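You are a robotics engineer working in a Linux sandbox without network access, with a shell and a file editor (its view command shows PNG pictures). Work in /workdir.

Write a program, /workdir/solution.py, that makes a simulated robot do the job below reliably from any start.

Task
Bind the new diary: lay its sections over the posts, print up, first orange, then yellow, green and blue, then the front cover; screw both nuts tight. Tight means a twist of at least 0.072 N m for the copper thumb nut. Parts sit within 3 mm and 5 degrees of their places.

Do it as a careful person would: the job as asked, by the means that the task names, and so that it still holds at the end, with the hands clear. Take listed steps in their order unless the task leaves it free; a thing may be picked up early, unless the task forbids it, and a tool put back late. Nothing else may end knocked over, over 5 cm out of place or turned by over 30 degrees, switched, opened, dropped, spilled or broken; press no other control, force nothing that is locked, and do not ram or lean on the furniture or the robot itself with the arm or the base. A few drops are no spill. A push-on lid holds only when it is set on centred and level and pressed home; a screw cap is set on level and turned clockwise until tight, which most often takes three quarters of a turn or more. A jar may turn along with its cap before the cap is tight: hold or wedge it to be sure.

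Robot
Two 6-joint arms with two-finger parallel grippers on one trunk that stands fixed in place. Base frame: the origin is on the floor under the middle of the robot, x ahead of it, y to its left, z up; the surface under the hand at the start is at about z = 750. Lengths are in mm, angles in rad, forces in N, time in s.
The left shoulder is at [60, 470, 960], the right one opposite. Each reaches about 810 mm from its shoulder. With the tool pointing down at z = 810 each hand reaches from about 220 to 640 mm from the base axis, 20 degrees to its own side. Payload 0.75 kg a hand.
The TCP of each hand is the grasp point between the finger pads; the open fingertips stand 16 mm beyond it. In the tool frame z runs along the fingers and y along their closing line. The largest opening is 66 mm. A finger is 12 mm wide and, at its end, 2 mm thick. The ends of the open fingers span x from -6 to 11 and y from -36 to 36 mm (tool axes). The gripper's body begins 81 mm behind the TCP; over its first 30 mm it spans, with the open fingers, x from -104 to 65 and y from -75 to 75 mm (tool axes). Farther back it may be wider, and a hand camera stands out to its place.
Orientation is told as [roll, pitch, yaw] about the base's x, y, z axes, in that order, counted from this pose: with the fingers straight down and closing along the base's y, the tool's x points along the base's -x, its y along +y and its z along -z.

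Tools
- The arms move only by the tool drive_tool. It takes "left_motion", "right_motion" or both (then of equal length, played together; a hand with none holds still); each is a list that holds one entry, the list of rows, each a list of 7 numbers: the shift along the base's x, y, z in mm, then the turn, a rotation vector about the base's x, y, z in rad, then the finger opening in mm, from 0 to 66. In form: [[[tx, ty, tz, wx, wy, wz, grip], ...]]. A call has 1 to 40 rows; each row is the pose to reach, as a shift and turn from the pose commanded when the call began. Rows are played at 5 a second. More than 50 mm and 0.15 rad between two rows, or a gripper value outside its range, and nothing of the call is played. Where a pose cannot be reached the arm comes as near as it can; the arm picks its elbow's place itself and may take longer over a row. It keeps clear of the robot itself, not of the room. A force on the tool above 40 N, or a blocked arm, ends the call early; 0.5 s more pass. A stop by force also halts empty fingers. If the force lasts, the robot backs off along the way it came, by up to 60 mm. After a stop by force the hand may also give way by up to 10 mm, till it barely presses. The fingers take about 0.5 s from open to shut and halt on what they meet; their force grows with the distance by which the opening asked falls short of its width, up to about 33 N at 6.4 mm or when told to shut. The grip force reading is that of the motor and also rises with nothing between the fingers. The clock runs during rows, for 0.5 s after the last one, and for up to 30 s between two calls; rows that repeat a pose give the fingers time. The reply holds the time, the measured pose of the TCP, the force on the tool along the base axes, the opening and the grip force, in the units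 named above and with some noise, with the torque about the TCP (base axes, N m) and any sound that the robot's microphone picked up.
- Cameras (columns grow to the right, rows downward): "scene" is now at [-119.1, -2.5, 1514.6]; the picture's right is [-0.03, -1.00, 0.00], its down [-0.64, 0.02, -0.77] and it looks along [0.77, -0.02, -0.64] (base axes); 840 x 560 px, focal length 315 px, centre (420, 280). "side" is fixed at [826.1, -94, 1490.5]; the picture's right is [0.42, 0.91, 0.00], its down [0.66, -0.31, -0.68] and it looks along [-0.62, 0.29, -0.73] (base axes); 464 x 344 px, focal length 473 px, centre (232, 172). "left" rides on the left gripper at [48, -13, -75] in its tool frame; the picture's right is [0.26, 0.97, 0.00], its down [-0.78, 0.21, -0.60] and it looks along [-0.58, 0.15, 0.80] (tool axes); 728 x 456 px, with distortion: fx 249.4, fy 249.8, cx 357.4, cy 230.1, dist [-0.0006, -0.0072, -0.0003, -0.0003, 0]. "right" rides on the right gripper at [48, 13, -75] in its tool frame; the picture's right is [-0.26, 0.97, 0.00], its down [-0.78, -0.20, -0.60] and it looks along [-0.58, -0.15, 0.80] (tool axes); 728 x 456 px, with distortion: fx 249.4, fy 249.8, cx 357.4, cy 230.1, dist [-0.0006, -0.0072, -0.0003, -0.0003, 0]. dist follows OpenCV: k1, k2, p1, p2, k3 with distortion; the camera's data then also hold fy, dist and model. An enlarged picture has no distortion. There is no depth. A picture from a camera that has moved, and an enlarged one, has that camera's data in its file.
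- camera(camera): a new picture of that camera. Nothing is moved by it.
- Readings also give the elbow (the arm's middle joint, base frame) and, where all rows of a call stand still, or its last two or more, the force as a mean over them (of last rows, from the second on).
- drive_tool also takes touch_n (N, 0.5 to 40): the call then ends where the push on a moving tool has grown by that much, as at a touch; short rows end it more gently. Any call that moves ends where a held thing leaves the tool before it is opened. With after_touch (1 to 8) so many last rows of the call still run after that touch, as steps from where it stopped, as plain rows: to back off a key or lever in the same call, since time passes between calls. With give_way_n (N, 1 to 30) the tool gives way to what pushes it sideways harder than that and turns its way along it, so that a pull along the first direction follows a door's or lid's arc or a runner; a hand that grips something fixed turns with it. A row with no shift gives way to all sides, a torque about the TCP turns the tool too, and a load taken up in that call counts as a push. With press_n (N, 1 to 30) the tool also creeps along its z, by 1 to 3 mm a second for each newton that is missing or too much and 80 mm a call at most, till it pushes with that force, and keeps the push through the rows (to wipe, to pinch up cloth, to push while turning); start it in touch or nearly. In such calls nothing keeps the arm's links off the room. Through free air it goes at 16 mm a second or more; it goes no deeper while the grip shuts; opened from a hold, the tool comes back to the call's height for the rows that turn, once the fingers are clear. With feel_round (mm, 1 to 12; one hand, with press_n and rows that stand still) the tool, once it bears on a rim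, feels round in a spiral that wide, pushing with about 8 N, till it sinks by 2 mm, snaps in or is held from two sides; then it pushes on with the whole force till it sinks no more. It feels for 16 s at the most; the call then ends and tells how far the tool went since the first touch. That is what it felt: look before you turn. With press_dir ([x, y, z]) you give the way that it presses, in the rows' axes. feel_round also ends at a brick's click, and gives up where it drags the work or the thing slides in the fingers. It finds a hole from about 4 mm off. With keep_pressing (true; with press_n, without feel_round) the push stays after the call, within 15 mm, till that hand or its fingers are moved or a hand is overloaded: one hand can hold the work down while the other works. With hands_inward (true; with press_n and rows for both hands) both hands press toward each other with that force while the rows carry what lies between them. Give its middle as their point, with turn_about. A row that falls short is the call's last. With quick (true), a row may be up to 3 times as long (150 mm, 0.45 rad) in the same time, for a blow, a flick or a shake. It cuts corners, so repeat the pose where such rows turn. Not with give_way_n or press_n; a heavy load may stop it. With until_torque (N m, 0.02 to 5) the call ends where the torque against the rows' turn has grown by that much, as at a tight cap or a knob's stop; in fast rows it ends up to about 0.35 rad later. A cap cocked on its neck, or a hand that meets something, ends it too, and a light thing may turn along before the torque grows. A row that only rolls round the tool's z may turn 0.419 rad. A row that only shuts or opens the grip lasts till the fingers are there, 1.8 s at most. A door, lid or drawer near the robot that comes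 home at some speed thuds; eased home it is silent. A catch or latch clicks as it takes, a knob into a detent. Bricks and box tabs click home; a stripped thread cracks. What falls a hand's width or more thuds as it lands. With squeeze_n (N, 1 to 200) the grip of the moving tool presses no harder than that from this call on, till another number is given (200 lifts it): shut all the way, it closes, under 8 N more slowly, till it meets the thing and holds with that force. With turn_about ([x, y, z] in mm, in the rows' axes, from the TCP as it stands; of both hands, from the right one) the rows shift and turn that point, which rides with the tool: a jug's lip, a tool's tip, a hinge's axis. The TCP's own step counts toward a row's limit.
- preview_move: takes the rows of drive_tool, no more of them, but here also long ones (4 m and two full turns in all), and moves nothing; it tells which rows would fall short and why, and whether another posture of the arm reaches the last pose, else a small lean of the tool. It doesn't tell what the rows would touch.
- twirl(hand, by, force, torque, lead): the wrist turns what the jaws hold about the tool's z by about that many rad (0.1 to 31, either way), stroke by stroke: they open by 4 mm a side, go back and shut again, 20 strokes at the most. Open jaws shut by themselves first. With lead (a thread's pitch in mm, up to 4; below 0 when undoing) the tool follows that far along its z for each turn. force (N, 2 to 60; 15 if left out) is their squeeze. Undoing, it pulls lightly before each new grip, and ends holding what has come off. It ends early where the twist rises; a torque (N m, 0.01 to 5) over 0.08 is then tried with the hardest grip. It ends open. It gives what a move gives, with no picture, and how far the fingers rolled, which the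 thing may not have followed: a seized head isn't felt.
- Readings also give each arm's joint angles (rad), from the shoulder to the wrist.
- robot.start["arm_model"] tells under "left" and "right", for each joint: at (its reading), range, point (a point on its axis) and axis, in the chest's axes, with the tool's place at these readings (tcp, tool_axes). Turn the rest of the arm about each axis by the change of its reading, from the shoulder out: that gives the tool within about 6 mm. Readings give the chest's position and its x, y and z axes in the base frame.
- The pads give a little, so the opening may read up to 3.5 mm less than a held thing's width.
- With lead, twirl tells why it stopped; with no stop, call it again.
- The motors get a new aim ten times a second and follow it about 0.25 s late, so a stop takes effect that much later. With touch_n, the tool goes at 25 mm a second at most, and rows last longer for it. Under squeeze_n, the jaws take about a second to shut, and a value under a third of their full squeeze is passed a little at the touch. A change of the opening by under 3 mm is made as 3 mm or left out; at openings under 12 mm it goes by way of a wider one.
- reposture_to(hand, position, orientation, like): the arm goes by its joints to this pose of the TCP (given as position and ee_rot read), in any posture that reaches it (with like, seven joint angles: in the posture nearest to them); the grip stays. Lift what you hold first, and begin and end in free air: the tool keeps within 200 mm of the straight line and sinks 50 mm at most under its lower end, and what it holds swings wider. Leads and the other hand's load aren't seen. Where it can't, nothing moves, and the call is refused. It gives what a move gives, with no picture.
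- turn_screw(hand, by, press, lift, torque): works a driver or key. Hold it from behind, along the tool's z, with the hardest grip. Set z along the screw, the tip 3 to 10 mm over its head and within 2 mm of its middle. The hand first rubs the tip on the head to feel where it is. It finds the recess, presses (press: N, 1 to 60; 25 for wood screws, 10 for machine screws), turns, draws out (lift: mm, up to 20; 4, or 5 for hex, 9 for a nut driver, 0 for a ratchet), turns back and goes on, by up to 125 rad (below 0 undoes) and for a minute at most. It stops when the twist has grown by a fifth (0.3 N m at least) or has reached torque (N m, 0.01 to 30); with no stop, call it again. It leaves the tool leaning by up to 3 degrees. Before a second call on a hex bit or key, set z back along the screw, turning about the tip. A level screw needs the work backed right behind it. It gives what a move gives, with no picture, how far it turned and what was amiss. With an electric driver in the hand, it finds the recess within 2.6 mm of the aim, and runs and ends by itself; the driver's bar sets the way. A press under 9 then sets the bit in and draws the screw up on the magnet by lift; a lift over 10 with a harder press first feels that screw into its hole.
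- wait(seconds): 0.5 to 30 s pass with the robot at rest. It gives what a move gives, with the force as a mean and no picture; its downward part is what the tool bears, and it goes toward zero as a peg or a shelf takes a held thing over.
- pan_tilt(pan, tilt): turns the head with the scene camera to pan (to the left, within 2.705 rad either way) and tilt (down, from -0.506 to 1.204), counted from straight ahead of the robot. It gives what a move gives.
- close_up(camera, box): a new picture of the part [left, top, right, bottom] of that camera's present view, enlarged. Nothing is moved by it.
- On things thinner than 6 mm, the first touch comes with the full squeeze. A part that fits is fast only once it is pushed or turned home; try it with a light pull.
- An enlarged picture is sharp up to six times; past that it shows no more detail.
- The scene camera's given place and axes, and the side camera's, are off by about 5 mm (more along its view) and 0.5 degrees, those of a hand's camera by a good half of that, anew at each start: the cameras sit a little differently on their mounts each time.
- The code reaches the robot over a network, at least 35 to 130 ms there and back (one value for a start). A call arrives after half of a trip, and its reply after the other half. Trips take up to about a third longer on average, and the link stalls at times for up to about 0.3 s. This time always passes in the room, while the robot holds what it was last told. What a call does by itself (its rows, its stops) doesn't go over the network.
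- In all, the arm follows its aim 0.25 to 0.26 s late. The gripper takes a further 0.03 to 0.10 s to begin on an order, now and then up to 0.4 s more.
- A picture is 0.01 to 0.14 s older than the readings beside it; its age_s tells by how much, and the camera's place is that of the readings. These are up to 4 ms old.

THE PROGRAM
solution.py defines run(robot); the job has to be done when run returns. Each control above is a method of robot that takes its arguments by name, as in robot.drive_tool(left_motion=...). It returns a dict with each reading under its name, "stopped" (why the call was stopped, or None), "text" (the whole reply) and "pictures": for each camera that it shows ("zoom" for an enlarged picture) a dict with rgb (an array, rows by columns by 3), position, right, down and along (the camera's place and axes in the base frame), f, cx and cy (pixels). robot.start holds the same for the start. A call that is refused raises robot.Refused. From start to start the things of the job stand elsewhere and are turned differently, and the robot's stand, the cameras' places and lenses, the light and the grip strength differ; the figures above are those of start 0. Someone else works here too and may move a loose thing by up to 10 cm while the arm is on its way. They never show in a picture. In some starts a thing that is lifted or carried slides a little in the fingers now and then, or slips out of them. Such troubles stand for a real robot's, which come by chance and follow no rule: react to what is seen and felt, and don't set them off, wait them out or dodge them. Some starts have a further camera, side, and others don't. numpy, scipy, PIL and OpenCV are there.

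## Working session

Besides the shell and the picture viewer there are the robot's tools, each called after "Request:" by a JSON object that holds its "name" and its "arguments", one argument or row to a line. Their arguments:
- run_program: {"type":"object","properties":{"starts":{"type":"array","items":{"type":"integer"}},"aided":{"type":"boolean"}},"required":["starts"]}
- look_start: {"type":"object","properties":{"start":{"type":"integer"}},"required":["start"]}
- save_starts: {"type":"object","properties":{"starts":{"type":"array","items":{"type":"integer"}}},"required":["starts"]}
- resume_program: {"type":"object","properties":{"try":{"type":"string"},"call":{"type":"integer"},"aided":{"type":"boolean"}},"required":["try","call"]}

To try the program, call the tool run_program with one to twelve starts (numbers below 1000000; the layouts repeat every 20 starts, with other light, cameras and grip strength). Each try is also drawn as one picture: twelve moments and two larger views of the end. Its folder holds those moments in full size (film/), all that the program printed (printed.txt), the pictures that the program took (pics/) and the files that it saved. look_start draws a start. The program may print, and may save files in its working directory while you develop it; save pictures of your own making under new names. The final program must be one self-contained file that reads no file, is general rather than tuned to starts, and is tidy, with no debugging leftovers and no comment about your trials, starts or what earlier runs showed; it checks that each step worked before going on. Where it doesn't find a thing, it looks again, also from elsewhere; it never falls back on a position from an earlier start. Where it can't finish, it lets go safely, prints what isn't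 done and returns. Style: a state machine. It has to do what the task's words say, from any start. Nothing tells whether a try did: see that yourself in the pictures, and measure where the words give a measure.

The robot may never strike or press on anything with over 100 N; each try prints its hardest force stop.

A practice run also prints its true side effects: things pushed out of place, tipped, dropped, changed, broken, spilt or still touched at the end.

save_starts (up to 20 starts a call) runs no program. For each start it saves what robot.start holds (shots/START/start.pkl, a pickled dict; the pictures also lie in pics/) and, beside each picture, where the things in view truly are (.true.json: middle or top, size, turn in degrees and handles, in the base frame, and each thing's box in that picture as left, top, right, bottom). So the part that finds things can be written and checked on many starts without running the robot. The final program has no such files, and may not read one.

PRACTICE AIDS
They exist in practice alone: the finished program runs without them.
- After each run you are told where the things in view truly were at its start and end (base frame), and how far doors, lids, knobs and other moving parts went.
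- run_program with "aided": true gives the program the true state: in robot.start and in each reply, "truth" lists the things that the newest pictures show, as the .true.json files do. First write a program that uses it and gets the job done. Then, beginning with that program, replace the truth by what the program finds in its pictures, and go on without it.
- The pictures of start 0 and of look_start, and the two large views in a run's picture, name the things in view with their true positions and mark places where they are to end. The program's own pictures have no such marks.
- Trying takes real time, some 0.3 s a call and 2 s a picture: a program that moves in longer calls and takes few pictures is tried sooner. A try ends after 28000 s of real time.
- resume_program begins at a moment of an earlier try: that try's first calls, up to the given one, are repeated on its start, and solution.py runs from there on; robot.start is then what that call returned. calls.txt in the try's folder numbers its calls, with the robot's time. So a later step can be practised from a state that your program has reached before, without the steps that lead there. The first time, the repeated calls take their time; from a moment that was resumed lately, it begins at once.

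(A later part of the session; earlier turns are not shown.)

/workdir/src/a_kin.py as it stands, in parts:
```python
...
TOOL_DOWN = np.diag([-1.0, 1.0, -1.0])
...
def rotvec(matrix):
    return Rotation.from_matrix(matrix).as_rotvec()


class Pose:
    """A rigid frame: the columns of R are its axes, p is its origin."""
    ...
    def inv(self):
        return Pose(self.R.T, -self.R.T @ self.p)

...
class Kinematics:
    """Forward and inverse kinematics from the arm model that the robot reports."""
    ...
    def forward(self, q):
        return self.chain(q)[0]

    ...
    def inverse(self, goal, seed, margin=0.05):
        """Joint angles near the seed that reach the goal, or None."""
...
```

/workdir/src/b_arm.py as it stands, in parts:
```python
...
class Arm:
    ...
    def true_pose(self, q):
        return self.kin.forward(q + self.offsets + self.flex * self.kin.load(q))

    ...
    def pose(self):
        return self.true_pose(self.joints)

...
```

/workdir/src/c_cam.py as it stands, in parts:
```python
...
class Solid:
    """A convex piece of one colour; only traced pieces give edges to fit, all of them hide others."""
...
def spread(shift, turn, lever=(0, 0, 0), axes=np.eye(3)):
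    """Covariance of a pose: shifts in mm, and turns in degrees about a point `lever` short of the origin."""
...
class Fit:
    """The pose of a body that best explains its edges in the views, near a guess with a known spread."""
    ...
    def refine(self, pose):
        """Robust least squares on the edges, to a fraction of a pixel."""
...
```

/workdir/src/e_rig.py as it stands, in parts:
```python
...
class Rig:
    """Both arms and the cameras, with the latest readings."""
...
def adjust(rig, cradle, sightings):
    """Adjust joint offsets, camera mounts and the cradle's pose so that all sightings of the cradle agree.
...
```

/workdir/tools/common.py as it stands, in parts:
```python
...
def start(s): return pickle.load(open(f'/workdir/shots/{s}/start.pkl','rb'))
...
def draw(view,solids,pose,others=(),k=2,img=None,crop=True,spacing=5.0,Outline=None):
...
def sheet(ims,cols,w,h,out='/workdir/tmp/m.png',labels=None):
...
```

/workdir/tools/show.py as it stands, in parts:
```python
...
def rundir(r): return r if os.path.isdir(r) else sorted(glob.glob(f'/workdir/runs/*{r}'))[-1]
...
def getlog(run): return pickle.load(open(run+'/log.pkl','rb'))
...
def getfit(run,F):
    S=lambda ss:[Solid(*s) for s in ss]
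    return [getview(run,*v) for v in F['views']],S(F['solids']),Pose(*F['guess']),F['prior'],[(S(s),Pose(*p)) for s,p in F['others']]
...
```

```bash
cd /workdir; cat > tools/p.sh <<'EOF'
#!/bin/sh
# p.sh RUN : printed text without padding
cut -c1-${W:-200} $(ls -d /workdir/runs/*$1 | tail -1)/printed.txt | grep -v '^ *$'
EOF
chmod +x tools/p.sh; tools/p.sh 026_start31 | grep -v ' fit\|grasp\|settle' | cut -c1-150 | head -90
```

```text
== [0] survey t=0
   [9] cradle [ 289.6 -145.5  803. ] 0.3 ([305.0, -147.0, 816.0], -90.0, 0, [800.0, 832.0])
== [9] calibrate t=10
   [45] adjust [ 300.92 -149.95  801.41] [0.7 0.9 1.  1.4 2.3 1.7 1.4 1.1 1.  1.1 1.  1.  1.1 1.3 1.  1.3 0.5] [[0.8, 0.4, 0.0, -0.0, -0.5, -1.3, -1.5
== [45] choose t=110
== [45] fetch t=110
== [56] hand_over t=134
== [74] thread t=163
   [79] holes [-2.5 -1.8 13.7 -2.5 -2.5 13.3] [-4.1  0.3 -0.5] gap 4.0 cradle [ 300.7 -150.4  801.4] ([302.0, -147.0, 850.0], -91.0, 5, [843.0, 857.0]
   [89] holes [ 1.1 -0.4  4.1  1.1 -0.5  4.3] [-4.2 -0.1 -0.1] gap 4.0 cradle [ 300.6 -150.1  801.4] ([306.0, -145.0, 841.0], -90.0, 5, [834.0, 848.0]
   [99] holes [ 1.7 -0.6 -3.6  1.6 -1.1 -4. ] [-4.4  0.3 -0.4] gap 4.0 cradle [ 300.5 -150.   801.4] ([306.0, -145.0, 833.0], -90.0, 5, [827.0, 840.0]
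== [99] lower t=192
== [104] check_part t=206
   [106] holes [  0.1  -2.1 -28.7   0.1  -2.2 -29. ] [ 0.   0.2 -0.1] gap 11.8 cradle [ 300.8 -150.2  801.4] ([304.0, -146.0, 805.0], -90.0, 0, [803.0
== [106] choose t=206
== [106] fetch t=206
== [125] hand_over t=246
== [139] thread t=272
   [144] holes [-1.  -5.2 13.6 -1.  -5.8 13.5] [-4.2  0.1 -0.4] gap 4.0 cradle [ 300.7 -150.2  801.4] ([304.0, -150.0, 850.0], -90.0, 5, [843.0, 857.0
   [147] holes [ 0.7 -0.3  2.6  0.7 -0.7  2.4] [-4.4  0.2 -0.2] gap 4.0 cradle [ 300.6 -150.2  801.4] ([305.0, -145.0, 839.0], -90.0, 5, [833.0, 846.0
   [157] holes [ 0.9  0.3 -2.1  0.9  0.4 -2.4] [-3.9  0.2  0. ] gap 4.0 cradle [ 300.6 -150.   801.4] ([306.0, -144.0, 834.0], -90.0, 4, [828.0, 841.0
== [157] lower t=296
== [162] check_part t=309
   [164] holes [ -0.2  -1.  -23.   -0.2  -1.  -23.3] [0.2 0.2 0. ] gap 11.8 cradle [ 300.8 -150.5  801.4] ([305.0, -146.0, 810.0], -90.0, 0, [808.0, 8
== [164] choose t=309
== [164] fetch t=309
== [182] hand_over t=347
== [193] thread t=371
   [198] holes [ 0.4  3.4 14.4  0.4  2.3 15.3] [-4.5 -0.6 -0.8] gap 4.0 cradle [ 300.7 -155.7  801.4] ([305.0, -148.0, 852.0], -91.0, 5, [845.0, 859.0
   [201] holes [ 0.9 -6.2  3.9  0.9 -6.3  3.8] [-4.2  0.1 -0. ] gap 4.0 cradle [ 300.8 -150.3  801.4] ([306.0, -151.0, 841.0], -90.0, 4, [834.0, 848.0
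   [208] holes [-0.5  0.3 -2.  -0.5  0.7 -2.8] [-4.   0.6  0.3] gap 4.0 cradle [ 300.7 -150.3  801.4] ([305.0, -144.0, 835.0], -90.0, 4, [828.0, 842.0
   [211] holes [-1.   0.6 10.4 -1.   1.2  9.6] [-4.5  0.5  0.5] gap 4.0 cradle [ 300.7 -150.3  801.4] ([304.0, -144.0, 847.0], -90.0, 4, [840.0, 855.0
   [214] holes [-1.1 -0.1  3.6 -1.1  0.4  3.9] [-4.4 -0.2  0.3] gap 4.0 cradle [ 300.6 -150.3  801.4] ([304.0, -144.0, 841.0], -90.0, 4, [835.0, 848.0
   [221] holes [-0.4  0.6 -3.6 -0.4  0.5 -3.9] [-4.6  0.2 -0.1] gap 4.0 cradle [ 300.7 -150.2  801.4] ([304.0, -144.0, 834.0], -90.0, 4, [827.0, 841.0
== [221] lower t=408
== [226] check_part t=421
   [228] holes [ -0.4  -0.7 -18.9  -0.4  -0.6 -18.6] [-0.2 -0.2  0. ] gap 12.2 cradle [ 300.7 -150.1  801.4] ([305.0, -145.0, 815.0], -90.0, 0, [813.0
== [228] choose t=421
== [228] fetch t=421
== [240] hand_over t=454
== [254] thread t=480
   [259] holes [ 1.1 -5.1 13.1  1.1 -6.3 12.8] [-4.5  0.3 -0.9] gap 4.0 cradle [ 300.6 -149.7  801.4] ([305.0, -150.0, 850.0], -91.0, 5, [843.0, 857.0
   [263] holes [-0.1  0.7  3.4 -0.1  0.8  3.4] [-4.1  0.   0. ] gap 4.0 cradle [ 300.8 -150.3  801.4] ([305.0, -144.0, 840.0], -90.0, 4, [833.0, 847.0
   [276] holes [-0.3  5.9 -2.7 -0.3  6.2 -3.3] [-4.   0.4  0.3] gap 4.0 cradle [ 300.7 -155.6  801.4] ([305.0, -145.0, 833.0], -90.0, 4, [826.0, 840.0
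== [276] lower t=508
== [281] check_part t=522
   [283] holes [ -0.3   4.8 -12.7  -0.3   4.6 -12.9] [ 0.5  0.1 -0.2] gap 11.8 cradle [ 300.6 -155.6  801.4] ([305.0, -146.0, 820.0], -90.0, 0, [818.0
CHECK_PART: the blue section does not lie in its place
== [283] recover t=522
   [290] cradle [ 300.3 -153.7  801.4] -0.2 ([305.0, -147.0, 816.0], -90.0, 0, [800.0, 832.0])
== [290] choose t=542
== [290] fetch t=542
FETCH: the sorter with the remaining parts was not found
== [309] recover t=602
   [312] cradle [ 300.3 -156.7  801.4] -0.3 ([305.0, -147.0, 816.0], -90.0, 0, [800.0, 832.0])
== [312] choose t=604
== [312] fetch t=604
FETCH: the sorter is not where it was expected
== [323] recover t=636
   [326] cradle [ 300.3 -153.6  801.4] -0.2 ([305.0, -147.0, 816.0], -90.0, 0, [800.0, 832.0])
== [326] choose t=639
== [326] fetch t=639
FETCH: the sorter is not where it was expected
== [337] recover t=671
   [340] cradle [ 300.2 -156.7  801.4] -0.2 ([305.0, -147.0, 816.0], -90.0, 0, [800.0, 832.0])
== [340] choose t=674
== [340] fetch t=674
FETCH: the sorter is not where it was expected
== [345] recover t=691
   [348] cradle [ 300.3 -153.7  801.4] -0.2 ([305.0, -147.0, 816.0], -90.0, 0, [800.0, 832.0])
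== [348] choose t=694
== [348] fetch t=694
FETCH: the sorter with the remaining parts was not found
== [367] recover t=753
   [370] cradle [ 300.2 -156.7  801.4] -0.3 ([305.0, -147.0, 816.0], -90.0, 0, [800.0, 832.0])
== [370] choose t=756
== [370] fetch t=756
FETCH: the sorter is not where it was expected
== [375] recover t=772
   [378] cradle [ 300.2 -153.7  801.4] -0.3 ([305.0, -147.0, 816.0], -90.0, 0, [800.0, 832.0])
== [378] choose t=776
== [378] fetch t=776
FETCH: the sorter with the remaining parts was not found
== [397] recover t=835
   [400] cradle [ 300.2 -153.7  801.4] -0.3 ([305.0, -147.0, 816.0], -90.0, 0, [800.0, 832.0])
== [400] choose t=837
== [400] fetch t=837
FETCH: the sorter with the remaining parts was not found
== [419] recover t=896
   [422] cradle [ 300.3 -153.7  801.4] -0.3 ([305.0, -147.0, 816.0], -90.0, 0, [800.0, 832.0])
```

```bash
cd /workdir && tools/p.sh 026_start25 | sed -n '/slide_cradle/,$p' | head -90; tools/p.sh 026_start25 | grep -c holes
```

```text
== [358] slide_cradle t=641
   fit177 find_cradle [361] q0.86 n68 d [ 0.1 -0.  -0. ] [ 0.  -0.  -0.1]
   fit178 find_cradle [361] q0.66 n50 d [22.8  0.5  0.1] [ 0.  -0.   0.1]
   fit179 find_cradle [361] q0.38 n30 d [18.9  5.6  0. ] [ 0.  -0.  -5.7]
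   [361] cradle [457.9 -44.5 802.1] 0.1 ([456.0, -46.0, 816.0], -90.0, 0, [800.0, 832.0])
   [363] settle right miss 1.67 calls 0
   [365] grasp right 27.8 29.1
   fit180 find_cradle [372] q0.32 n33 d [-34.1  -6.1  -0.2] [ 0.  -0.  -0.9]
   fit181 find_cradle [372] q0.58 n29 d [23.6 -1.1  0.1] [ 0.   0.  -0.2]
   fit182 find_cradle [372] q0.22 n22 d [-12.7  -2.8  -0.1] [-0.   0.   4.7]
   [372] cradle [423.6 -81.1 802.1] -0.2 ([421.0, -83.0, 816.0], -90.0, 0, [800.0, 832.0])
== [372] choose t=687
== [372] find_nut t=687
   fit183 nuts_in [373] q1.00 n13 d [1.9 0.6 0. ] [-0.  0. -0.]
   fit184 nuts_in [373] q0.94 n15 d [1.9 1.1 0. ] [-0.  0. -0.]
== [373] pick_nut t=687
   [373] plan left [350.3 288.9 766.7] [ 0.  0. -1.] [344.1  34.3 766.6] nuts [[350.0, 289.0, 749.0], [573.0, 221.0, 749.0]]
   fit185 sight_nut [376] q0.68 n32 d [ 1.3 -1.4  0. ] [0. 0. 0.]
   [376] nut at [351.6 287.4 749.2] [([348.0, 286.0, 755.0], 15.0, 0), ([570.0, 218.0, 755.0], 26.0, 0)]
   [382] settle left miss 0.57 calls 5
   [383] grasp left 18.7 29.2
== [385] pass_nut t=708
   [395] settle left miss 0.80 calls 8
== [398] pick_nut t=730
   [398] plan right [343.5  34.3 766.6] [ 0.  0. -1.] None nuts [[343.0, 34.0, 749.0], [573.0, 221.0, 749.0]]
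   fit186 sight_nut [402] q0.60 n28 d [-2.1  1.5  0. ] [-0. -0.  0.]
   [402] nut at [341.4  35.8 749.1] [([340.0, 35.0, 755.0], -86.0, 0), ([570.0, 218.0, 755.0], 26.0, 0)]
   [413] settle right miss 1.84 calls 10
   [414] grasp right 18.7 28.6
== [416] set_nut t=761
   fit187 set_nut [420] q0.71 n12 d [ 0.2 -0.3 -0. ] [0. 0. 0.]
   fit188 set_nut [420] q0.49 n25 d [ 2. -0. -0.] [0. 0. 0.]
   [420] in hand [-2.68  0.   18.87] [-0.66  0.03 18.93]
   [428] settle right miss 0.60 calls 7
   [431] settle right miss 5.37 calls 3
   [431] seat [ 1.67  1.56 -0.14] [-10.6 -11.    3.2]
   [443] settle right miss 1.37 calls 10
   [446] settle right miss 4.42 calls 3
   [446] seat [ 0.88  0.24 -0.67] [-14.  -12.9   2.1]
   [458] settle right miss 1.81 calls 10
   [461] settle right miss 4.73 calls 3
   [461] seat [ 0.4   0.33 -0.3 ] [-12.6 -13.1   3.5]
   [473] settle right miss 1.00 calls 10
   [476] settle right miss 4.11 calls 3
   [476] seat [ 2.25 -0.01 -1.55] [8.9 8.5 7.1]
== [476] tighten t=829
   [477] stroke 4.72 0.75 [2.56 2.74 5.25] 18.5 0.11
   [485] settle right miss 1.90 calls 7
   fit189 sight_nut [487] q0.54 n25 d [ 3.5  1.6 -0. ] [-0. -0. -0.]
   [487] nut at [467.5 -37.4 828.8] [([468.0, -40.0, 838.0], -36.0, 1), ([570.0, 218.0, 755.0], 26.0, 0)]
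   [497] settle right miss 16.33 calls 10
TIGHTEN: the right hand does not hold the nut
== [499] recover t=865
RECOVER: drive_tool was refused: row 1 steps farther than a row can; nothing moved
== [503] recover t=870
RECOVER: drive_tool was refused: row 1 steps farther than a row can; nothing moved
== [504] recover t=870
RECOVER: drive_tool was refused: row 1 steps farther than a row can; nothing moved
== [505] recover t=870
RECOVER: drive_tool was refused: row 1 steps farther than a row can; nothing moved
== [506] recover t=870
RECOVER: drive_tool was refused: row 1 steps farther than a row can; nothing moved
== [507] recover t=870
RECOVER: drive_tool was refused: row 1 steps farther than a row can; nothing moved
== [508] recover t=870
RECOVER: drive_tool was refused: row 1 steps farther than a row can; nothing moved
== [509] recover t=870
RECOVER: drive_tool was refused: row 1 steps farther than a row can; nothing moved
== [510] recover t=870
RECOVER: drive_tool was refused: row 1 steps farther than a row can; nothing moved
== [511] recover t=870
RECOVER: drive_tool was refused: row 1 steps farther than a row can; nothing moved
== [512] recover t=870
RECOVER: drive_tool was refused: row 1 steps farther than a row can; nothing moved
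== [513] recover t=870
RECOVER: drive_tool was refused: row 1 steps farther than a row can; nothing moved
== [514] finish t=870
Not done: the near nut is not on its post; the far nut is not tight.
29
```

```bash
cd /workdir; cat > tools/mv.py <<'EOF'
"""mv.py RUN first last : commanded and reached joints"""
import sys; sys.path.insert(0,'/workdir/tools')
from show import *
run=rundir(sys.argv[1]); log=getlog(run); st=start(0)
K={s:Kinematics(st['arm_model'][s],Pose(np.array(st["chest axes"]).T, st["chest position"])) for s in('left','right')}
prev={}; J=[0,1,3,4,5,6]
f=lambda v,n=6:' '.join('%*.1f'%(n,x) for x in v)
for n,side,rows,aim,q,wish,push,load,c in log['moves']:
    if int(sys.argv[2])<=n<=int(sys.argv[3]) and side in prev:
        k=K[side]; a0,q0=prev[side]
        print(n,side[0],'%2d'%rows,'dcmd',f(1e3*(aim-a0)[J[:5]]),'| dq',f(1e3*(q-q0)[J[:5]]),'| lead',f(1e3*(aim-q)[J],5),'| dP cmd',f(k.forward(aim).p-k.forward(a0).p,4),'got',f(k.forward(q).p-k.forward(q0).p,4),'q3 %.2f'%q[3])
    prev[side]=aim,q
EOF
python3 tools/mv.py 026_start25 402 431;  python3 tools/mv.py 026_start25 473 499
```

```text
403 r  5 dcmd    4.5   31.1    3.4    0.0  -34.5 | dq    4.7   29.6    6.8    0.3  -36.6 | lead   5.8  -3.8 -11.4   0.5   7.3   8.5 | dP cmd -1.9  1.8 -19.0 got -2.3  1.5 -19.1 q3 0.81
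404 r  1 dcmd    1.0    6.1   -7.0   -0.0   -0.1 | dq    0.7    3.8    4.9   -1.4   -5.0 | lead   6.0  -1.5 -23.3   1.9  12.2   7.5 | dP cmd -0.1  1.0 -1.5 got -0.7 -0.9 -3.6 q3 0.81
405 r  1 dcmd    1.6    6.6   -8.3   -0.0    0.0 | dq    0.0    6.6   -2.8    0.4    3.8 | lead   7.5  -1.5 -28.8   1.5   8.5   7.4 | dP cmd -0.3  1.4 -1.4 got -0.7 -1.0 -3.0 q3 0.81
406 r  1 dcmd    1.7    3.9   -4.2    0.0    0.0 | dq    0.3    4.3   -9.0   -0.8    6.6 | lead   9.0  -1.9 -24.0   2.2   1.9   6.8 | dP cmd -0.7  0.9 -1.1 got  0.2  0.4  0.1 q3 0.80
407 r  1 dcmd    1.7    3.2   -2.5   -0.0    0.0 | dq    0.7    0.6   -1.2    0.0    0.6 | lead  10.0   0.7 -25.2   2.2   1.3   6.0 | dP cmd -0.8  0.6 -1.1 got -0.3  0.3  0.0 q3 0.80
408 r  1 dcmd    1.1    3.0   -2.0    0.0    0.0 | dq   -0.3   -1.4    2.7    0.8   -3.3 | lead  11.4   5.0 -29.9   1.4   4.6   4.7 | dP cmd -0.6  0.3 -1.2 got  0.1  0.1 -0.0 q3 0.80
409 r  1 dcmd    1.2    2.7   -1.4    0.0   -0.0 | dq    0.3    3.9   -7.8   -1.1    6.7 | lead  12.3   3.9 -23.6   2.5  -2.1   3.9 | dP cmd -0.6  0.2 -1.2 got  0.1  0.1  0.0 q3 0.79
410 r  1 dcmd    1.2    2.4   -0.9   -0.0    0.0 | dq    0.0    0.1   -0.1   -0.1    0.1 | lead  13.5   6.2 -24.3   2.6  -2.2   5.9 | dP cmd -0.7  0.1 -1.1 got -0.0 -0.0 -0.0 q3 0.79
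411 r  1 dcmd    1.2    2.4   -0.9   -0.0    0.0 | dq    0.0    0.0   -0.0   -0.0    0.0 | lead  14.7   8.6 -25.2   2.6  -2.2   5.9 | dP cmd -0.7  0.1 -1.2 got  0.0  0.0 -0.0 q3 0.79
412 r  1 dcmd    1.2    2.4   -0.8   -0.0    0.0 | dq    0.3    2.4   -5.2   -0.7    4.6 | lead  15.6   8.6 -20.8   3.3  -6.9   5.2 | dP cmd -0.7  0.1 -1.2 got -0.0  0.1  0.1 q3 0.79
413 r  1 dcmd    1.2    2.4   -0.6   -0.0    0.0 | dq   -0.1    0.3   -0.6   -0.0    0.3 | lead  16.9  10.7 -20.9   3.3  -7.1   5.4 | dP cmd -0.7  0.1 -1.2 got  0.1 -0.0 -0.0 q3 0.79
414 r  3 dcmd    0.0    0.0   -0.0   -0.0    0.0 | dq    6.6    2.1   -3.6    0.9   -3.6 | lead  10.2   8.6 -17.2   2.5  -3.6   4.1 | dP cmd  0.0  0.0  0.0 got -2.8  3.1 -0.2 q3 0.78
415 r  9 dcmd   -0.0  -75.3  -21.2    0.1   83.4 | dq    5.2  -31.9  -12.8    1.2   69.7 | lead   5.1 -34.8 -25.6   1.4  10.1   1.1 | dP cmd  0.7  1.5 50.0 got -5.1 -2.4 22.4 q3 0.77
416 r  8 dcmd    0.0  -23.5 -274.7    0.1  315.0 | dq   -0.1  -43.8 -288.3    0.5  326.2 | lead   5.2 -14.5 -12.0   1.0  -1.1  -2.4 | dP cmd -1.7 -2.9 95.8 got  1.8  3.4 111.4 q3 0.48
418 r 64 dcmd -265.8  -23.5   -5.0    4.9   11.5 | dq -254.6   -3.4  -23.2    5.5   24.4 | lead  -6.0 -34.7   6.3   0.4 -14.0  -6.9 | dP cmd 122.8 -89.6 15.1 got 116.8 -85.5  8.9 q3 0.46
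419 r  4 dcmd   -0.0   62.1   -0.1    0.0  -66.2 | dq    0.1   50.0   -3.9   -0.3  -68.7 | lead  -6.1 -22.5  10.1   0.7 -11.5  -4.5 | dP cmd  7.0  7.3 -36.1 got  7.7  8.1 -28.2 q3 0.46
421 r  6 dcmd   -4.2   42.7    3.3   -0.1  -43.8 | dq   -2.2   50.9   -8.7    0.5  -27.3 | lead  -8.0 -30.7  22.1   0.1 -28.1  -4.2 | dP cmd  5.1  1.7 -26.1 got  2.5  0.9 -27.4 q3 0.45
422 r  1 dcmd   -3.7    6.2   -7.3    0.0   -0.0 | dq   -3.0   -5.0   24.6   -0.7  -30.2 | lead  -8.8 -19.5  -9.9   0.8   2.1  -4.6 | dP cmd  2.1 -1.0 -1.5 got  2.6  0.0 -4.5 q3 0.47
423 r  1 dcmd   -1.5  -24.2   21.9   -0.0   -0.2 | dq   -4.1    0.2   -0.1    0.6   10.6 | lead  -6.1 -43.9  12.1   0.2  -8.7  -3.5 | dP cmd -0.7 -1.9  7.7 got  0.2 -3.1  0.0 q3 0.47
424 r  1 dcmd    5.9   -1.2   -7.1    0.0   -0.1 | dq   -0.1   -5.8   13.1   -0.0  -10.1 | lead  -0.1 -39.3  -8.1   0.2   1.3  -3.2 | dP cmd -1.5  3.5  2.8 got  0.1  0.0 -0.5 q3 0.48
425 r  1 dcmd    5.6   -2.3   -1.7    0.0   -0.0 | dq    0.3   -0.8   -7.2    0.0    5.1 | lead   5.2 -40.8  -2.6   0.2  -3.8  -3.7 | dP cmd -2.0  2.6  1.9 got  0.2  0.5  2.6 q3 0.48
426 r  1 dcmd    1.5    8.0   -2.4    0.0    0.1 | dq    0.3   -9.5   21.1   -0.0  -11.5 | lead   6.4 -23.3 -26.1   0.2   7.8  -3.6 | dP cmd -0.8  0.4 -4.0 got -0.7 -0.5 -0.7 q3 0.50
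427 r  1 dcmd    1.3   12.6   -6.6    0.0    0.2 | dq    1.5    2.7  -16.2   -2.1    2.9 | lead   6.2 -13.4 -16.5   2.2   5.1  -3.4 | dP cmd -0.5  0.6 -5.5 got  1.3  2.0  3.2 q3 0.48
428 r  1 dcmd    0.7    1.6   16.6   -0.0    0.0 | dq    0.5   -1.8   15.7   -0.0   -4.0 | lead   6.3 -10.1 -15.6   2.3   9.2  -3.6 | dP cmd -2.6 -2.1 -5.9 got -1.7 -1.3 -3.6 q3 0.50
429 r  1 dcmd    0.2    8.5  -17.1   -0.0    0.0 | dq    0.4   17.2  -29.6    1.4   18.0 | lead   6.2 -18.8  -3.2   0.8  -8.8  -4.4 | dP cmd  1.6  1.8  0.1 got -0.1  0.6 -1.3 q3 0.47
430 r  1 dcmd   -1.1    8.2   -5.8    0.0    0.1 | dq    0.1    2.4   -4.2   -1.4   -1.1 | lead   5.0 -13.0  -4.7   2.3  -7.7  -4.5 | dP cmd  0.6 -0.3 -3.1 got  0.7  0.4 -0.2 q3 0.46
431 r  1 dcmd   -0.3    6.6   -2.4   -0.0    0.0 | dq   -1.1    4.6   -8.2    2.1   -2.7 | lead   5.8 -11.0   1.0   0.2  -5.0  -1.6 | dP cmd -0.0 -0.3 -3.2 got  1.3  1.0 -0.3 q3 0.46
473 r  1 dcmd   -1.3   26.9  -20.2    0.0    1.2 | dq   -0.9   17.7  -18.3    1.4   -0.7 | lead  -4.6 -16.0  -5.7   1.2  -8.5   3.0 | dP cmd  0.9 -0.2 -10.0 got  1.1  0.8 -5.1 q3 0.28
474 r  1 dcmd   -0.4    6.7   -2.7    0.0    0.4 | dq   -2.0   23.9  -34.5   -2.1   13.7 | lead  -2.9 -33.3  26.1   3.4 -21.8   2.6 | dP cmd -0.0 -0.4 -3.2 got  1.4 -0.9 -4.0 q3 0.25
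475 r  1 dcmd    7.0    1.5   17.0   -0.0   -1.2 | dq   -1.0  -39.2   77.8    0.0  -48.3 | lead   5.1   7.4 -34.7   3.3  25.3   2.1 | dP cmd -4.9  0.9 -5.9 got  1.0  0.2  0.1 q3 0.33
476 r  1 dcmd    5.4    0.3    7.6    0.0    0.2 | dq    0.0   -6.8   13.6    2.1   -4.7 | lead  10.5  14.4 -40.7   1.3  30.2   2.0 | dP cmd -3.3  1.2 -2.4 got -0.8 -0.2 -0.0 q3 0.34
477 r 34 dcmd    0.0    0.1   -0.1   -1.3    0.1 | dq    8.0    1.6    3.6   -0.1    0.3 | lead   2.4  12.9 -44.5  -0.0  30.0  13.2 | dP cmd  0.2 -0.3 -0.0 got -4.1  2.5 -2.0 q3 0.35
478 r  3 dcmd   -0.0   -0.2    0.4   -0.0   -0.2 | dq    2.0  -12.0   23.3    0.8  -14.8 | lead   0.4  24.8 -67.4  -0.8  44.6  11.6 | dP cmd -0.0 -0.0 -0.0 got -0.9  1.0  0.2 q3 0.37
479 r  1 dcmd   -0.0    5.3  -13.7    0.0   -0.5 | dq    0.5    4.9   -9.7   -1.3    8.9 | lead  -0.0  25.2 -71.4   0.5  35.2   7.9 | dP cmd  1.3  1.3  0.8 got -0.4 -0.4  0.0 q3 0.36
480 r  1 dcmd   -0.0    7.4   -7.0   -0.0   -0.1 | dq   -0.1    1.8   -3.5   -0.0    1.8 | lead   0.1  30.9 -74.9   0.5  33.2   8.0 | dP cmd  0.3  0.3 -2.4 got  0.1  0.0  0.0 q3 0.36
481 r  1 dcmd    0.1    7.7   -7.5    0.0    0.4 | dq   -0.4  -12.6   26.0    0.7  -18.4 | lead   0.6  51.2 -108.4  -0.2  52.0   7.9 | dP cmd  0.2  0.3 -2.4 got  0.3  0.2 -0.3 q3 0.38
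482 r  1 dcmd    0.2    5.5   -3.7    0.0   -0.2 | dq    0.1    1.3   -2.9    0.0    1.6 | lead   0.6  55.4 -109.2  -0.2  50.2   7.7 | dP cmd -0.1  0.1 -2.2 got -0.0  0.1  0.1 q3 0.38
483 r  1 dcmd    0.1    5.2   -3.0   -0.0   -0.4 | dq    0.3   -8.7   18.1   -1.4  -13.7 | lead   0.4  69.3 -130.4   1.2  63.5   6.9 | dP cmd -0.1  0.0 -2.2 got  0.3  0.2 -0.3 q3 0.40
484 r  1 dcmd    0.2    4.7   -2.6   -0.0    0.8 | dq    0.2    2.4   -5.1    0.0    2.7 | lead   0.4  71.5 -127.8   1.2  61.6   6.6 | dP cmd -0.3 -0.1 -2.0 got  0.0  0.2  0.1 q3 0.39
485 r  1 dcmd    0.0    3.3    0.3   -0.0   -0.3 | dq    0.1   28.0  -53.4    0.7   33.1 | lead   0.2  46.8 -74.1   0.4  28.1   7.4 | dP cmd -0.3 -0.3 -2.1 got -0.2  0.1 -0.7 q3 0.34
486 r 12 dcmd   -0.0   -0.2    0.3    1.3   -0.2 | dq  -32.4   33.5  -70.1  -17.8   20.9 | lead  32.6  13.1  -3.7  19.5   7.0 -15.5 | dP cmd -0.2  0.3  0.0 got 19.2 -12.8  0.7 q3 0.27
488 r  1 dcmd    5.1  -14.2   16.2   -0.1    0.6 | dq   -0.1   -7.0   13.4    0.5   -4.2 | lead  37.8   5.8  -0.9  19.0  11.8  -6.4 | dP cmd -3.0  1.2  3.7 got -0.5 -0.4  0.2 q3 0.28
489 r  1 dcmd    5.1   -6.3    5.3   -0.0    0.1 | dq    1.4  -17.6   35.0    2.1  -12.5 | lead  41.5  17.1 -30.6  16.8  24.3  -5.7 | dP cmd -2.3  1.9  2.2 got -2.0 -0.2  0.1 q3 0.32
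490 r  1 dcmd    5.2   -0.6    3.3    0.0   -0.0 | dq    0.4   -5.8   12.0    0.0   -6.2 | lead  46.3  22.3 -39.2  16.8  30.5  -6.0 | dP cmd -2.6  1.7 -0.6 got -0.3 -0.0 -0.1 q3 0.33
491 r  1 dcmd    5.2   -0.4    2.9    0.0    0.1 | dq    1.6   32.7  -66.4    0.1   43.5 | lead  49.9 -10.9  30.0  16.7 -13.0  -6.0 | dP cmd -2.6  1.7 -0.6 got -1.4 -0.0  0.3 q3 0.26
492 r  1 dcmd    5.2    1.7    1.9   -0.0   -0.1 | dq    1.0  -16.4   33.7   -1.5  -21.5 | lead  54.1   7.2  -1.8  18.3   8.4  -4.6 | dP cmd -2.6  1.7 -1.6 got  0.1  0.5 -0.3 q3 0.30
493 r  1 dcmd    5.2   -0.8    2.2   -0.0    0.0 | dq    0.5   17.2  -35.4    0.8   24.5 | lead  58.9 -10.8  35.8  17.4 -16.0  -5.3 | dP cmd -2.5  1.8 -0.2 got -0.9 -0.3  0.3 q3 0.26
494 r  1 dcmd    5.2    4.1    1.4    0.0   -0.2 | dq    0.7  -12.9   26.6   -0.7  -17.2 | lead  63.4   6.2  10.6  18.2   1.0  -5.8 | dP cmd -2.8  1.5 -2.8 got  0.1  0.5 -0.2 q3 0.29
495 r  1 dcmd    5.2    1.6    1.8   -0.0   -0.1 | dq    1.0   16.8  -33.4   -2.1   17.2 | lead  67.7  -9.0  45.9  20.3 -16.4  -5.7 | dP cmd -2.7  1.6 -1.5 got  0.1  0.3 -0.1 q3 0.25
496 r  1 dcmd    5.2   -0.2    2.3   -0.0   -0.0 | dq    0.7  -34.0   68.1   -1.5  -38.2 | lead  72.2  24.8 -19.9  21.7  21.9  -5.9 | dP cmd -2.6  1.7 -0.5 got -0.2  0.0  0.0 q3 0.32
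497 r  1 dcmd    5.2    1.5    0.9   -0.0    0.5 | dq    1.7   35.6  -71.8   -4.9   44.0 | lead  75.7  -9.3  52.8  26.7 -21.6  -5.1 | dP cmd -2.6  1.6 -1.1 got -0.4 -0.4  0.2 q3 0.25
498 r  3 dcmd   -0.0   -0.6    1.3   -0.0   -0.7 | dq   32.2   -5.6   21.6    6.1  -15.2 | lead  43.5  -4.3  32.5  20.5  -7.1   0.2 | dP cmd -0.0 -0.0 -0.0 got -14.5 14.1 -3.1 q3 0.27
499 r  3 dcmd    0.0    0.0    0.0    0.0    0.0 | dq    0.2    0.2   -0.3    0.0    0.2 | lead  43.3  -4.5  32.8  20.5  -7.2  -0.1 | dP cmd  0.0  0.0  0.0 got -0.1  0.1 -0.0 q3 0.27
```

```bash
cd /workdir && FULL=1 COLS=3 W=600 H=380 python3 tools/show.py 026_start25 185 186 187 188 189 183; tail -30 runs/026_start25/calls.txt | head -5
```

```text
473 826.2 s drive_tool
474 827.1 s drive_tool
475 828.1 s drive_tool
476 828.9 s drive_tool
477 842.4 s drive_tool
```

View /workdir/tmp/m.png

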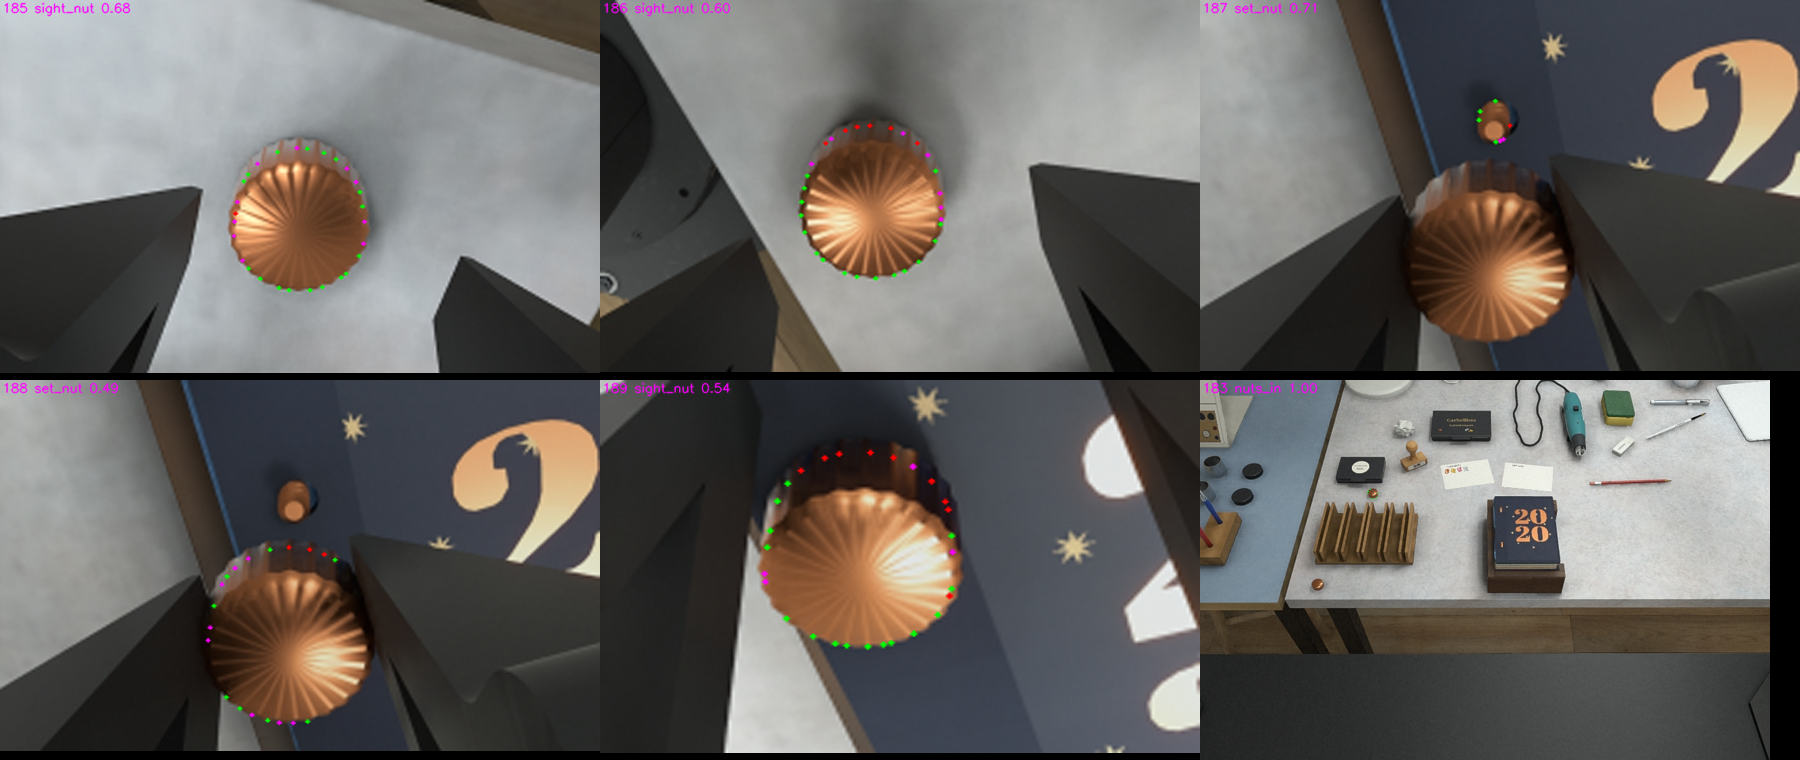

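View /workdir/runs/026_start25/film.png

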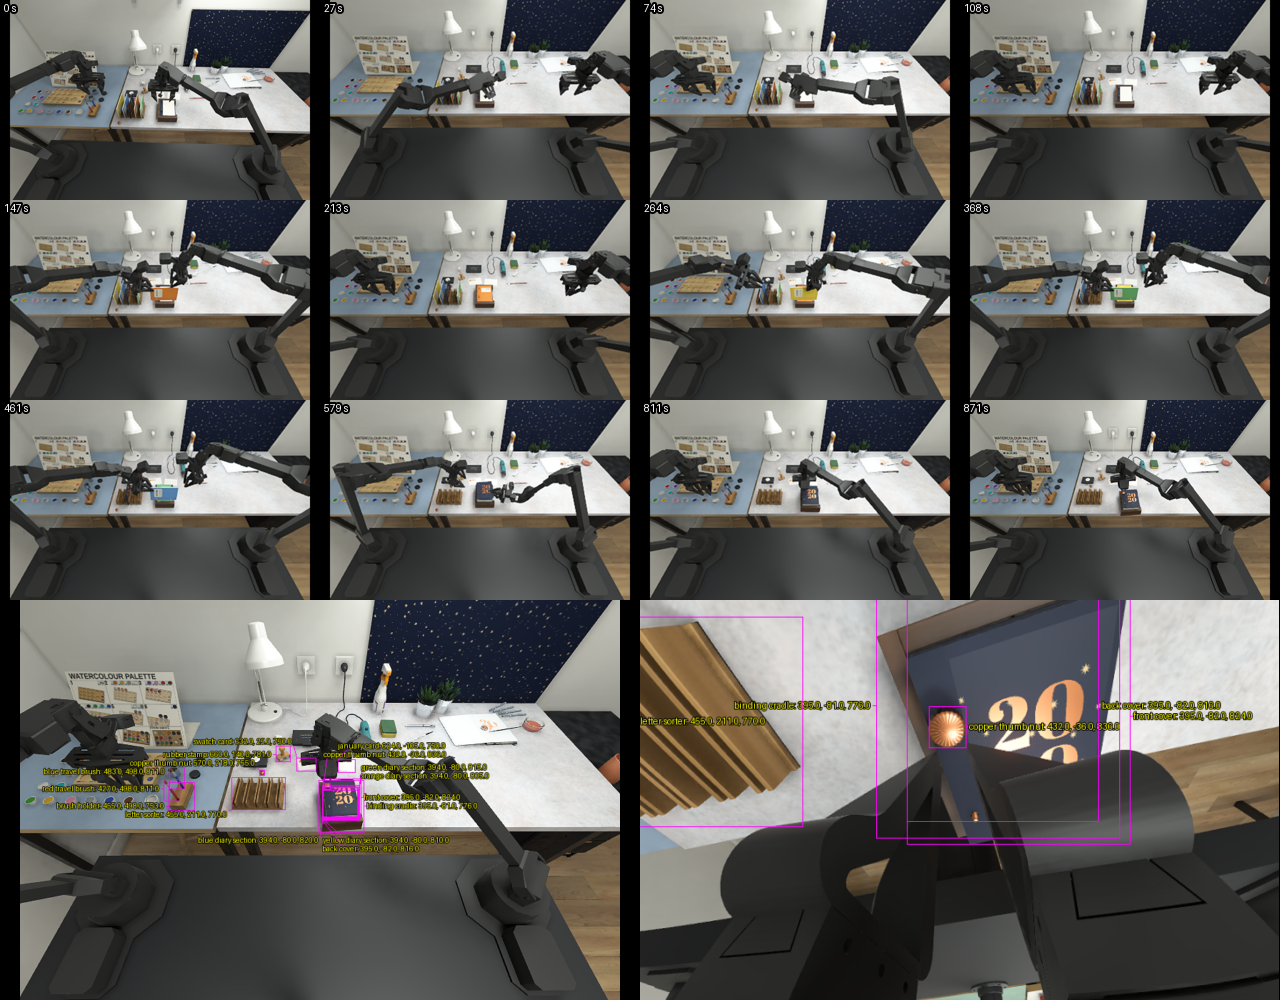

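```bash
cd /workdir && cat > tools/calib.py <<'EOF'
import sys; sys.path.insert(0,'/workdir/tools')
from show import *
class Rb: pass
def sightings_of(r):
    run=rundir(r); log=getlog(run); S=log['snaps']; n=[k for k,v in S.items() if v[0]=='calibrate'][0]; st=S[n][1]
    rb=Rb(); rb.start=dict(start(int(r.split('start')[1])%20)); rb.start['arm_model']=S[n][2]
    rig=Rig(rb)
    for a,d in zip(rig.arms,st[2:]): a.given_mount=a.mount=Pose(*d['given_mount'][1:])
    sights=[]
    for F in log['fits']:
        if F['who']!='calibrate' or F['solids'][0][1]=='black': continue
        vs,So,g,pr,oth=getfit(run,F); f=Fit.__new__(Fit); f.views,f.solids,f.others,f.spacing,f.guess,f.stiffness=vs,So,oth,5.0,g,np.linalg.inv(pr)
        _,f.pose,f.quality,f.support,f.covariance=f.refine(Pose(*F['pose'])); num=F['views'][0][0]
        side=[v[1] for v in log['views'] if v[0]==num][0]; arm=side and getattr(rig,side)
        if arm:
            q=[m[4] for m in log['moves'] if m[0]<num and m[1]==side][-1]
            vs[0].joints=arm.kin.inverse(vs[0].pose@arm.given_mount.inv(),q,-0.1)
        else: vs[0].given_pose=vs[0].pose
        if f.quality>0.45: sights.append((arm,vs[0],f))
    return rig,Pose(*st[0]['cradle'][1:]),sights,log
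def finger_tips(gap):
    tip = [(15.8, (-0.7, 9.4), (0, 1.2)), (-20, (-7.2, 19.1), (0, 8.0))]
    root = [(-19, (-25, 25), (-1, 30)), (-50, (-25, 25), (-1, 30))]
    return [Solid([(x, side * (gap / 2 + y), z) for z, xs, ys in levels for x in xs for y in ys], "black", levels is tip) for side in (-1, 1) for levels in (tip, root)]
EOF
cat > tmp/q5.py <<'EOF'
import sys; sys.path.insert(0,'/workdir/tools')
from calib import *
rig,cr,sights,log=sightings_of('026_start25'); run=rundir('026_start25')
c,m=adjust(rig,cr,sights); print(c.p,m.round(1),[round(s[2].quality,2) for s in sights])
for a in rig.arms: print('    ',a.side,a.mount.p-a.given_mount.p,np.degrees(a.offsets),np.degrees(a.flex))
for s in sights[1:]: print(s[0].side,s[1].joints,s[0].kin.load(s[1].joints))
R=rig.right
for m in log['moves']:
    if m[0] in(413,414,476,484): P=R.true_pose(m[4]); print(m[0],P.p,R.kin.forward(m[4]).p,np.degrees(rotvec(P.R@TOOL_DOWN)),P.R[:,2],R.kin.load(m[4]))
ims=[]
for i,gap in((185,34),(186,34),(188,19.5),(189,34)):
    vs,So,g,pr,oth=getfit(run,log['fits'][i]); v=vs[0]; a=rig.left if i==185 else R; tool=v.pose@a.mount.inv()
    f=Fit(vs,finger_tips(gap),tool,spread(2.5,0.3,tool.p-v.pose.p)); print(i,f.quality,(tool.inv()@f.pose).p); ims.append(draw(v,finger_tips(gap),tool,Outline=Outline,crop=False))
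sheet(ims,2,700,440)
EOF
python3 tmp/q5.py
```

```text
[457.84 -44.47 802.14] [0.3 0.8 2.2 1.3 0.7 2.  0.9 0.9 1.1 0.5 0.6 0.8 1.  0.9 0.6 0.6 0.8] [np.float64(0.98), np.float64(0.96), np.float64(0.87), np.float64(0.8), np.float64(0.81), np.float64(0.84), np.float64(0.99), np.float64(0.93), np.float64(0.95), np.float64(0.99), np.float64(0.9), np.float64(0.94), np.float64(0.99), np.float64(0.87), np.float64(0.86), np.float64(0.92), np.float64(0.98)]
     left [-1.6  -1.71 -0.88] [-0.96 -0.53  0.    0.32  2.14 -0.87  1.41] [ 0.    0.03  0.    0.06  0.05 -0.36  0.  ]
     right [-2.63 -0.79  0.35] [ 0.83  0.26  0.   -0.18 -1.65 -1.25  1.25] [ 0.   -0.03  0.   -0.01  0.13  0.21  0.  ]
left [ 1.05  0.73  0.    0.89 -0.35  1.27 -1.74] [ 0.    8.09  0.    3.52  0.13  0.13 -0.01]
left [ 1.17  0.87  0.    0.72 -0.49  1.45  0.1 ] [ 0.    8.51  0.    3.53  0.3   0.13 -0.04]
left [ 0.7   0.59  0.    1.25  0.42  1.   -1.24] [ 0.    7.53  0.    3.5  -0.27  0.18 -0.01]
left [ 0.9   0.56  0.    0.61 -0.    1.81 -0.26] [ 0.    7.21  0.    3.29 -0.02  0.18 -0.  ]
left [ 0.84  0.39  0.    1.65  0.28  0.53 -0.22] [ 0.    6.58  0.    3.43 -0.08  0.38  0.01]
left [0.9  0.55 0.   1.24 0.04 0.93 1.49] [0.   7.43 0.   3.57 0.06 0.26 0.03]
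left [0.56 0.66 0.   1.14 0.74 1.21 0.49] [ 0.    7.78  0.    3.47 -0.34  0.08  0.05]
left [0.81 0.51 0.   1.34 0.25 0.8  2.12] [ 0.    7.22  0.    3.5  -0.05  0.24  0.02]
right [ 1.    0.52  0.    1.28 -0.37  1.11 -1.67] [ 0.    7.17  0.    3.44  0.13  0.12 -0.01]
right [ 1.13  0.63  0.    1.16 -0.52  1.29  0.23] [ 0.    7.63  0.    3.44  0.3   0.09 -0.04]
right [ 0.61  0.42  0.    1.53  0.47  0.9  -1.33] [ 0.    6.67  0.    3.38 -0.26  0.16 -0.01]
right [ 0.83  0.7   0.    0.49 -0.    1.9  -0.26] [ 0.    7.7   0.    3.25 -0.02  0.11 -0.  ]
right [ 0.76  0.24  0.    1.88  0.32  0.44 -0.28] [ 0.    5.7   0.    3.29 -0.07  0.38  0.01]
right [0.84 0.38 0.   1.52 0.05 0.82 1.49] [0.   6.56 0.   3.47 0.05 0.26 0.03]
right [0.46 0.5  0.   1.43 0.76 1.15 0.38] [ 0.    6.98  0.    3.34 -0.33  0.03  0.05]
right [0.73 0.35 0.   1.62 0.3  0.7  2.05] [ 0.    6.32  0.    3.38 -0.06  0.23  0.02]
413 [342.54  35.77 768.29] [342.31  29.73 767.4 ] [ -0.06  -0.38 -99.81] [ 0.   -0.01 -1.  ] [ 0.    8.59  0.    3.16  0.01 -0.09 -0.  ]
414 [339.68  38.88 768.12] [339.51  32.83 767.2 ] [  0.23  -0.21 -99.52] [ 0. -0. -1.] [ 0.    8.6   0.    3.16  0.01 -0.09 -0.  ]
476 [470.76 -38.85 848.52] [469.28 -44.4  847.6 ] [  -0.91   -0.7  -179.28] [-0.01 -0.01 -1.  ] [ 0.    8.86  0.    3.3  -0.07 -0.08  0.  ]
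484 [466.11 -34.98 846.35] [464.7  -40.59 845.4 ] [ -0.61  -0.03 -89.46] [-0.01 -0.01 -1.  ] [ 0.    8.84  0.    3.3   0.04 -0.08 -0.  ]
185 1.0 [-0.78  0.42 -0.56]
186 0.6901281586506556 [-0.12  0.54  1.35]
188 0.626272115309126 [0.27 0.37 0.18]
189 0.6402248876479547 [ 0.65  0.47 -0.11]
```

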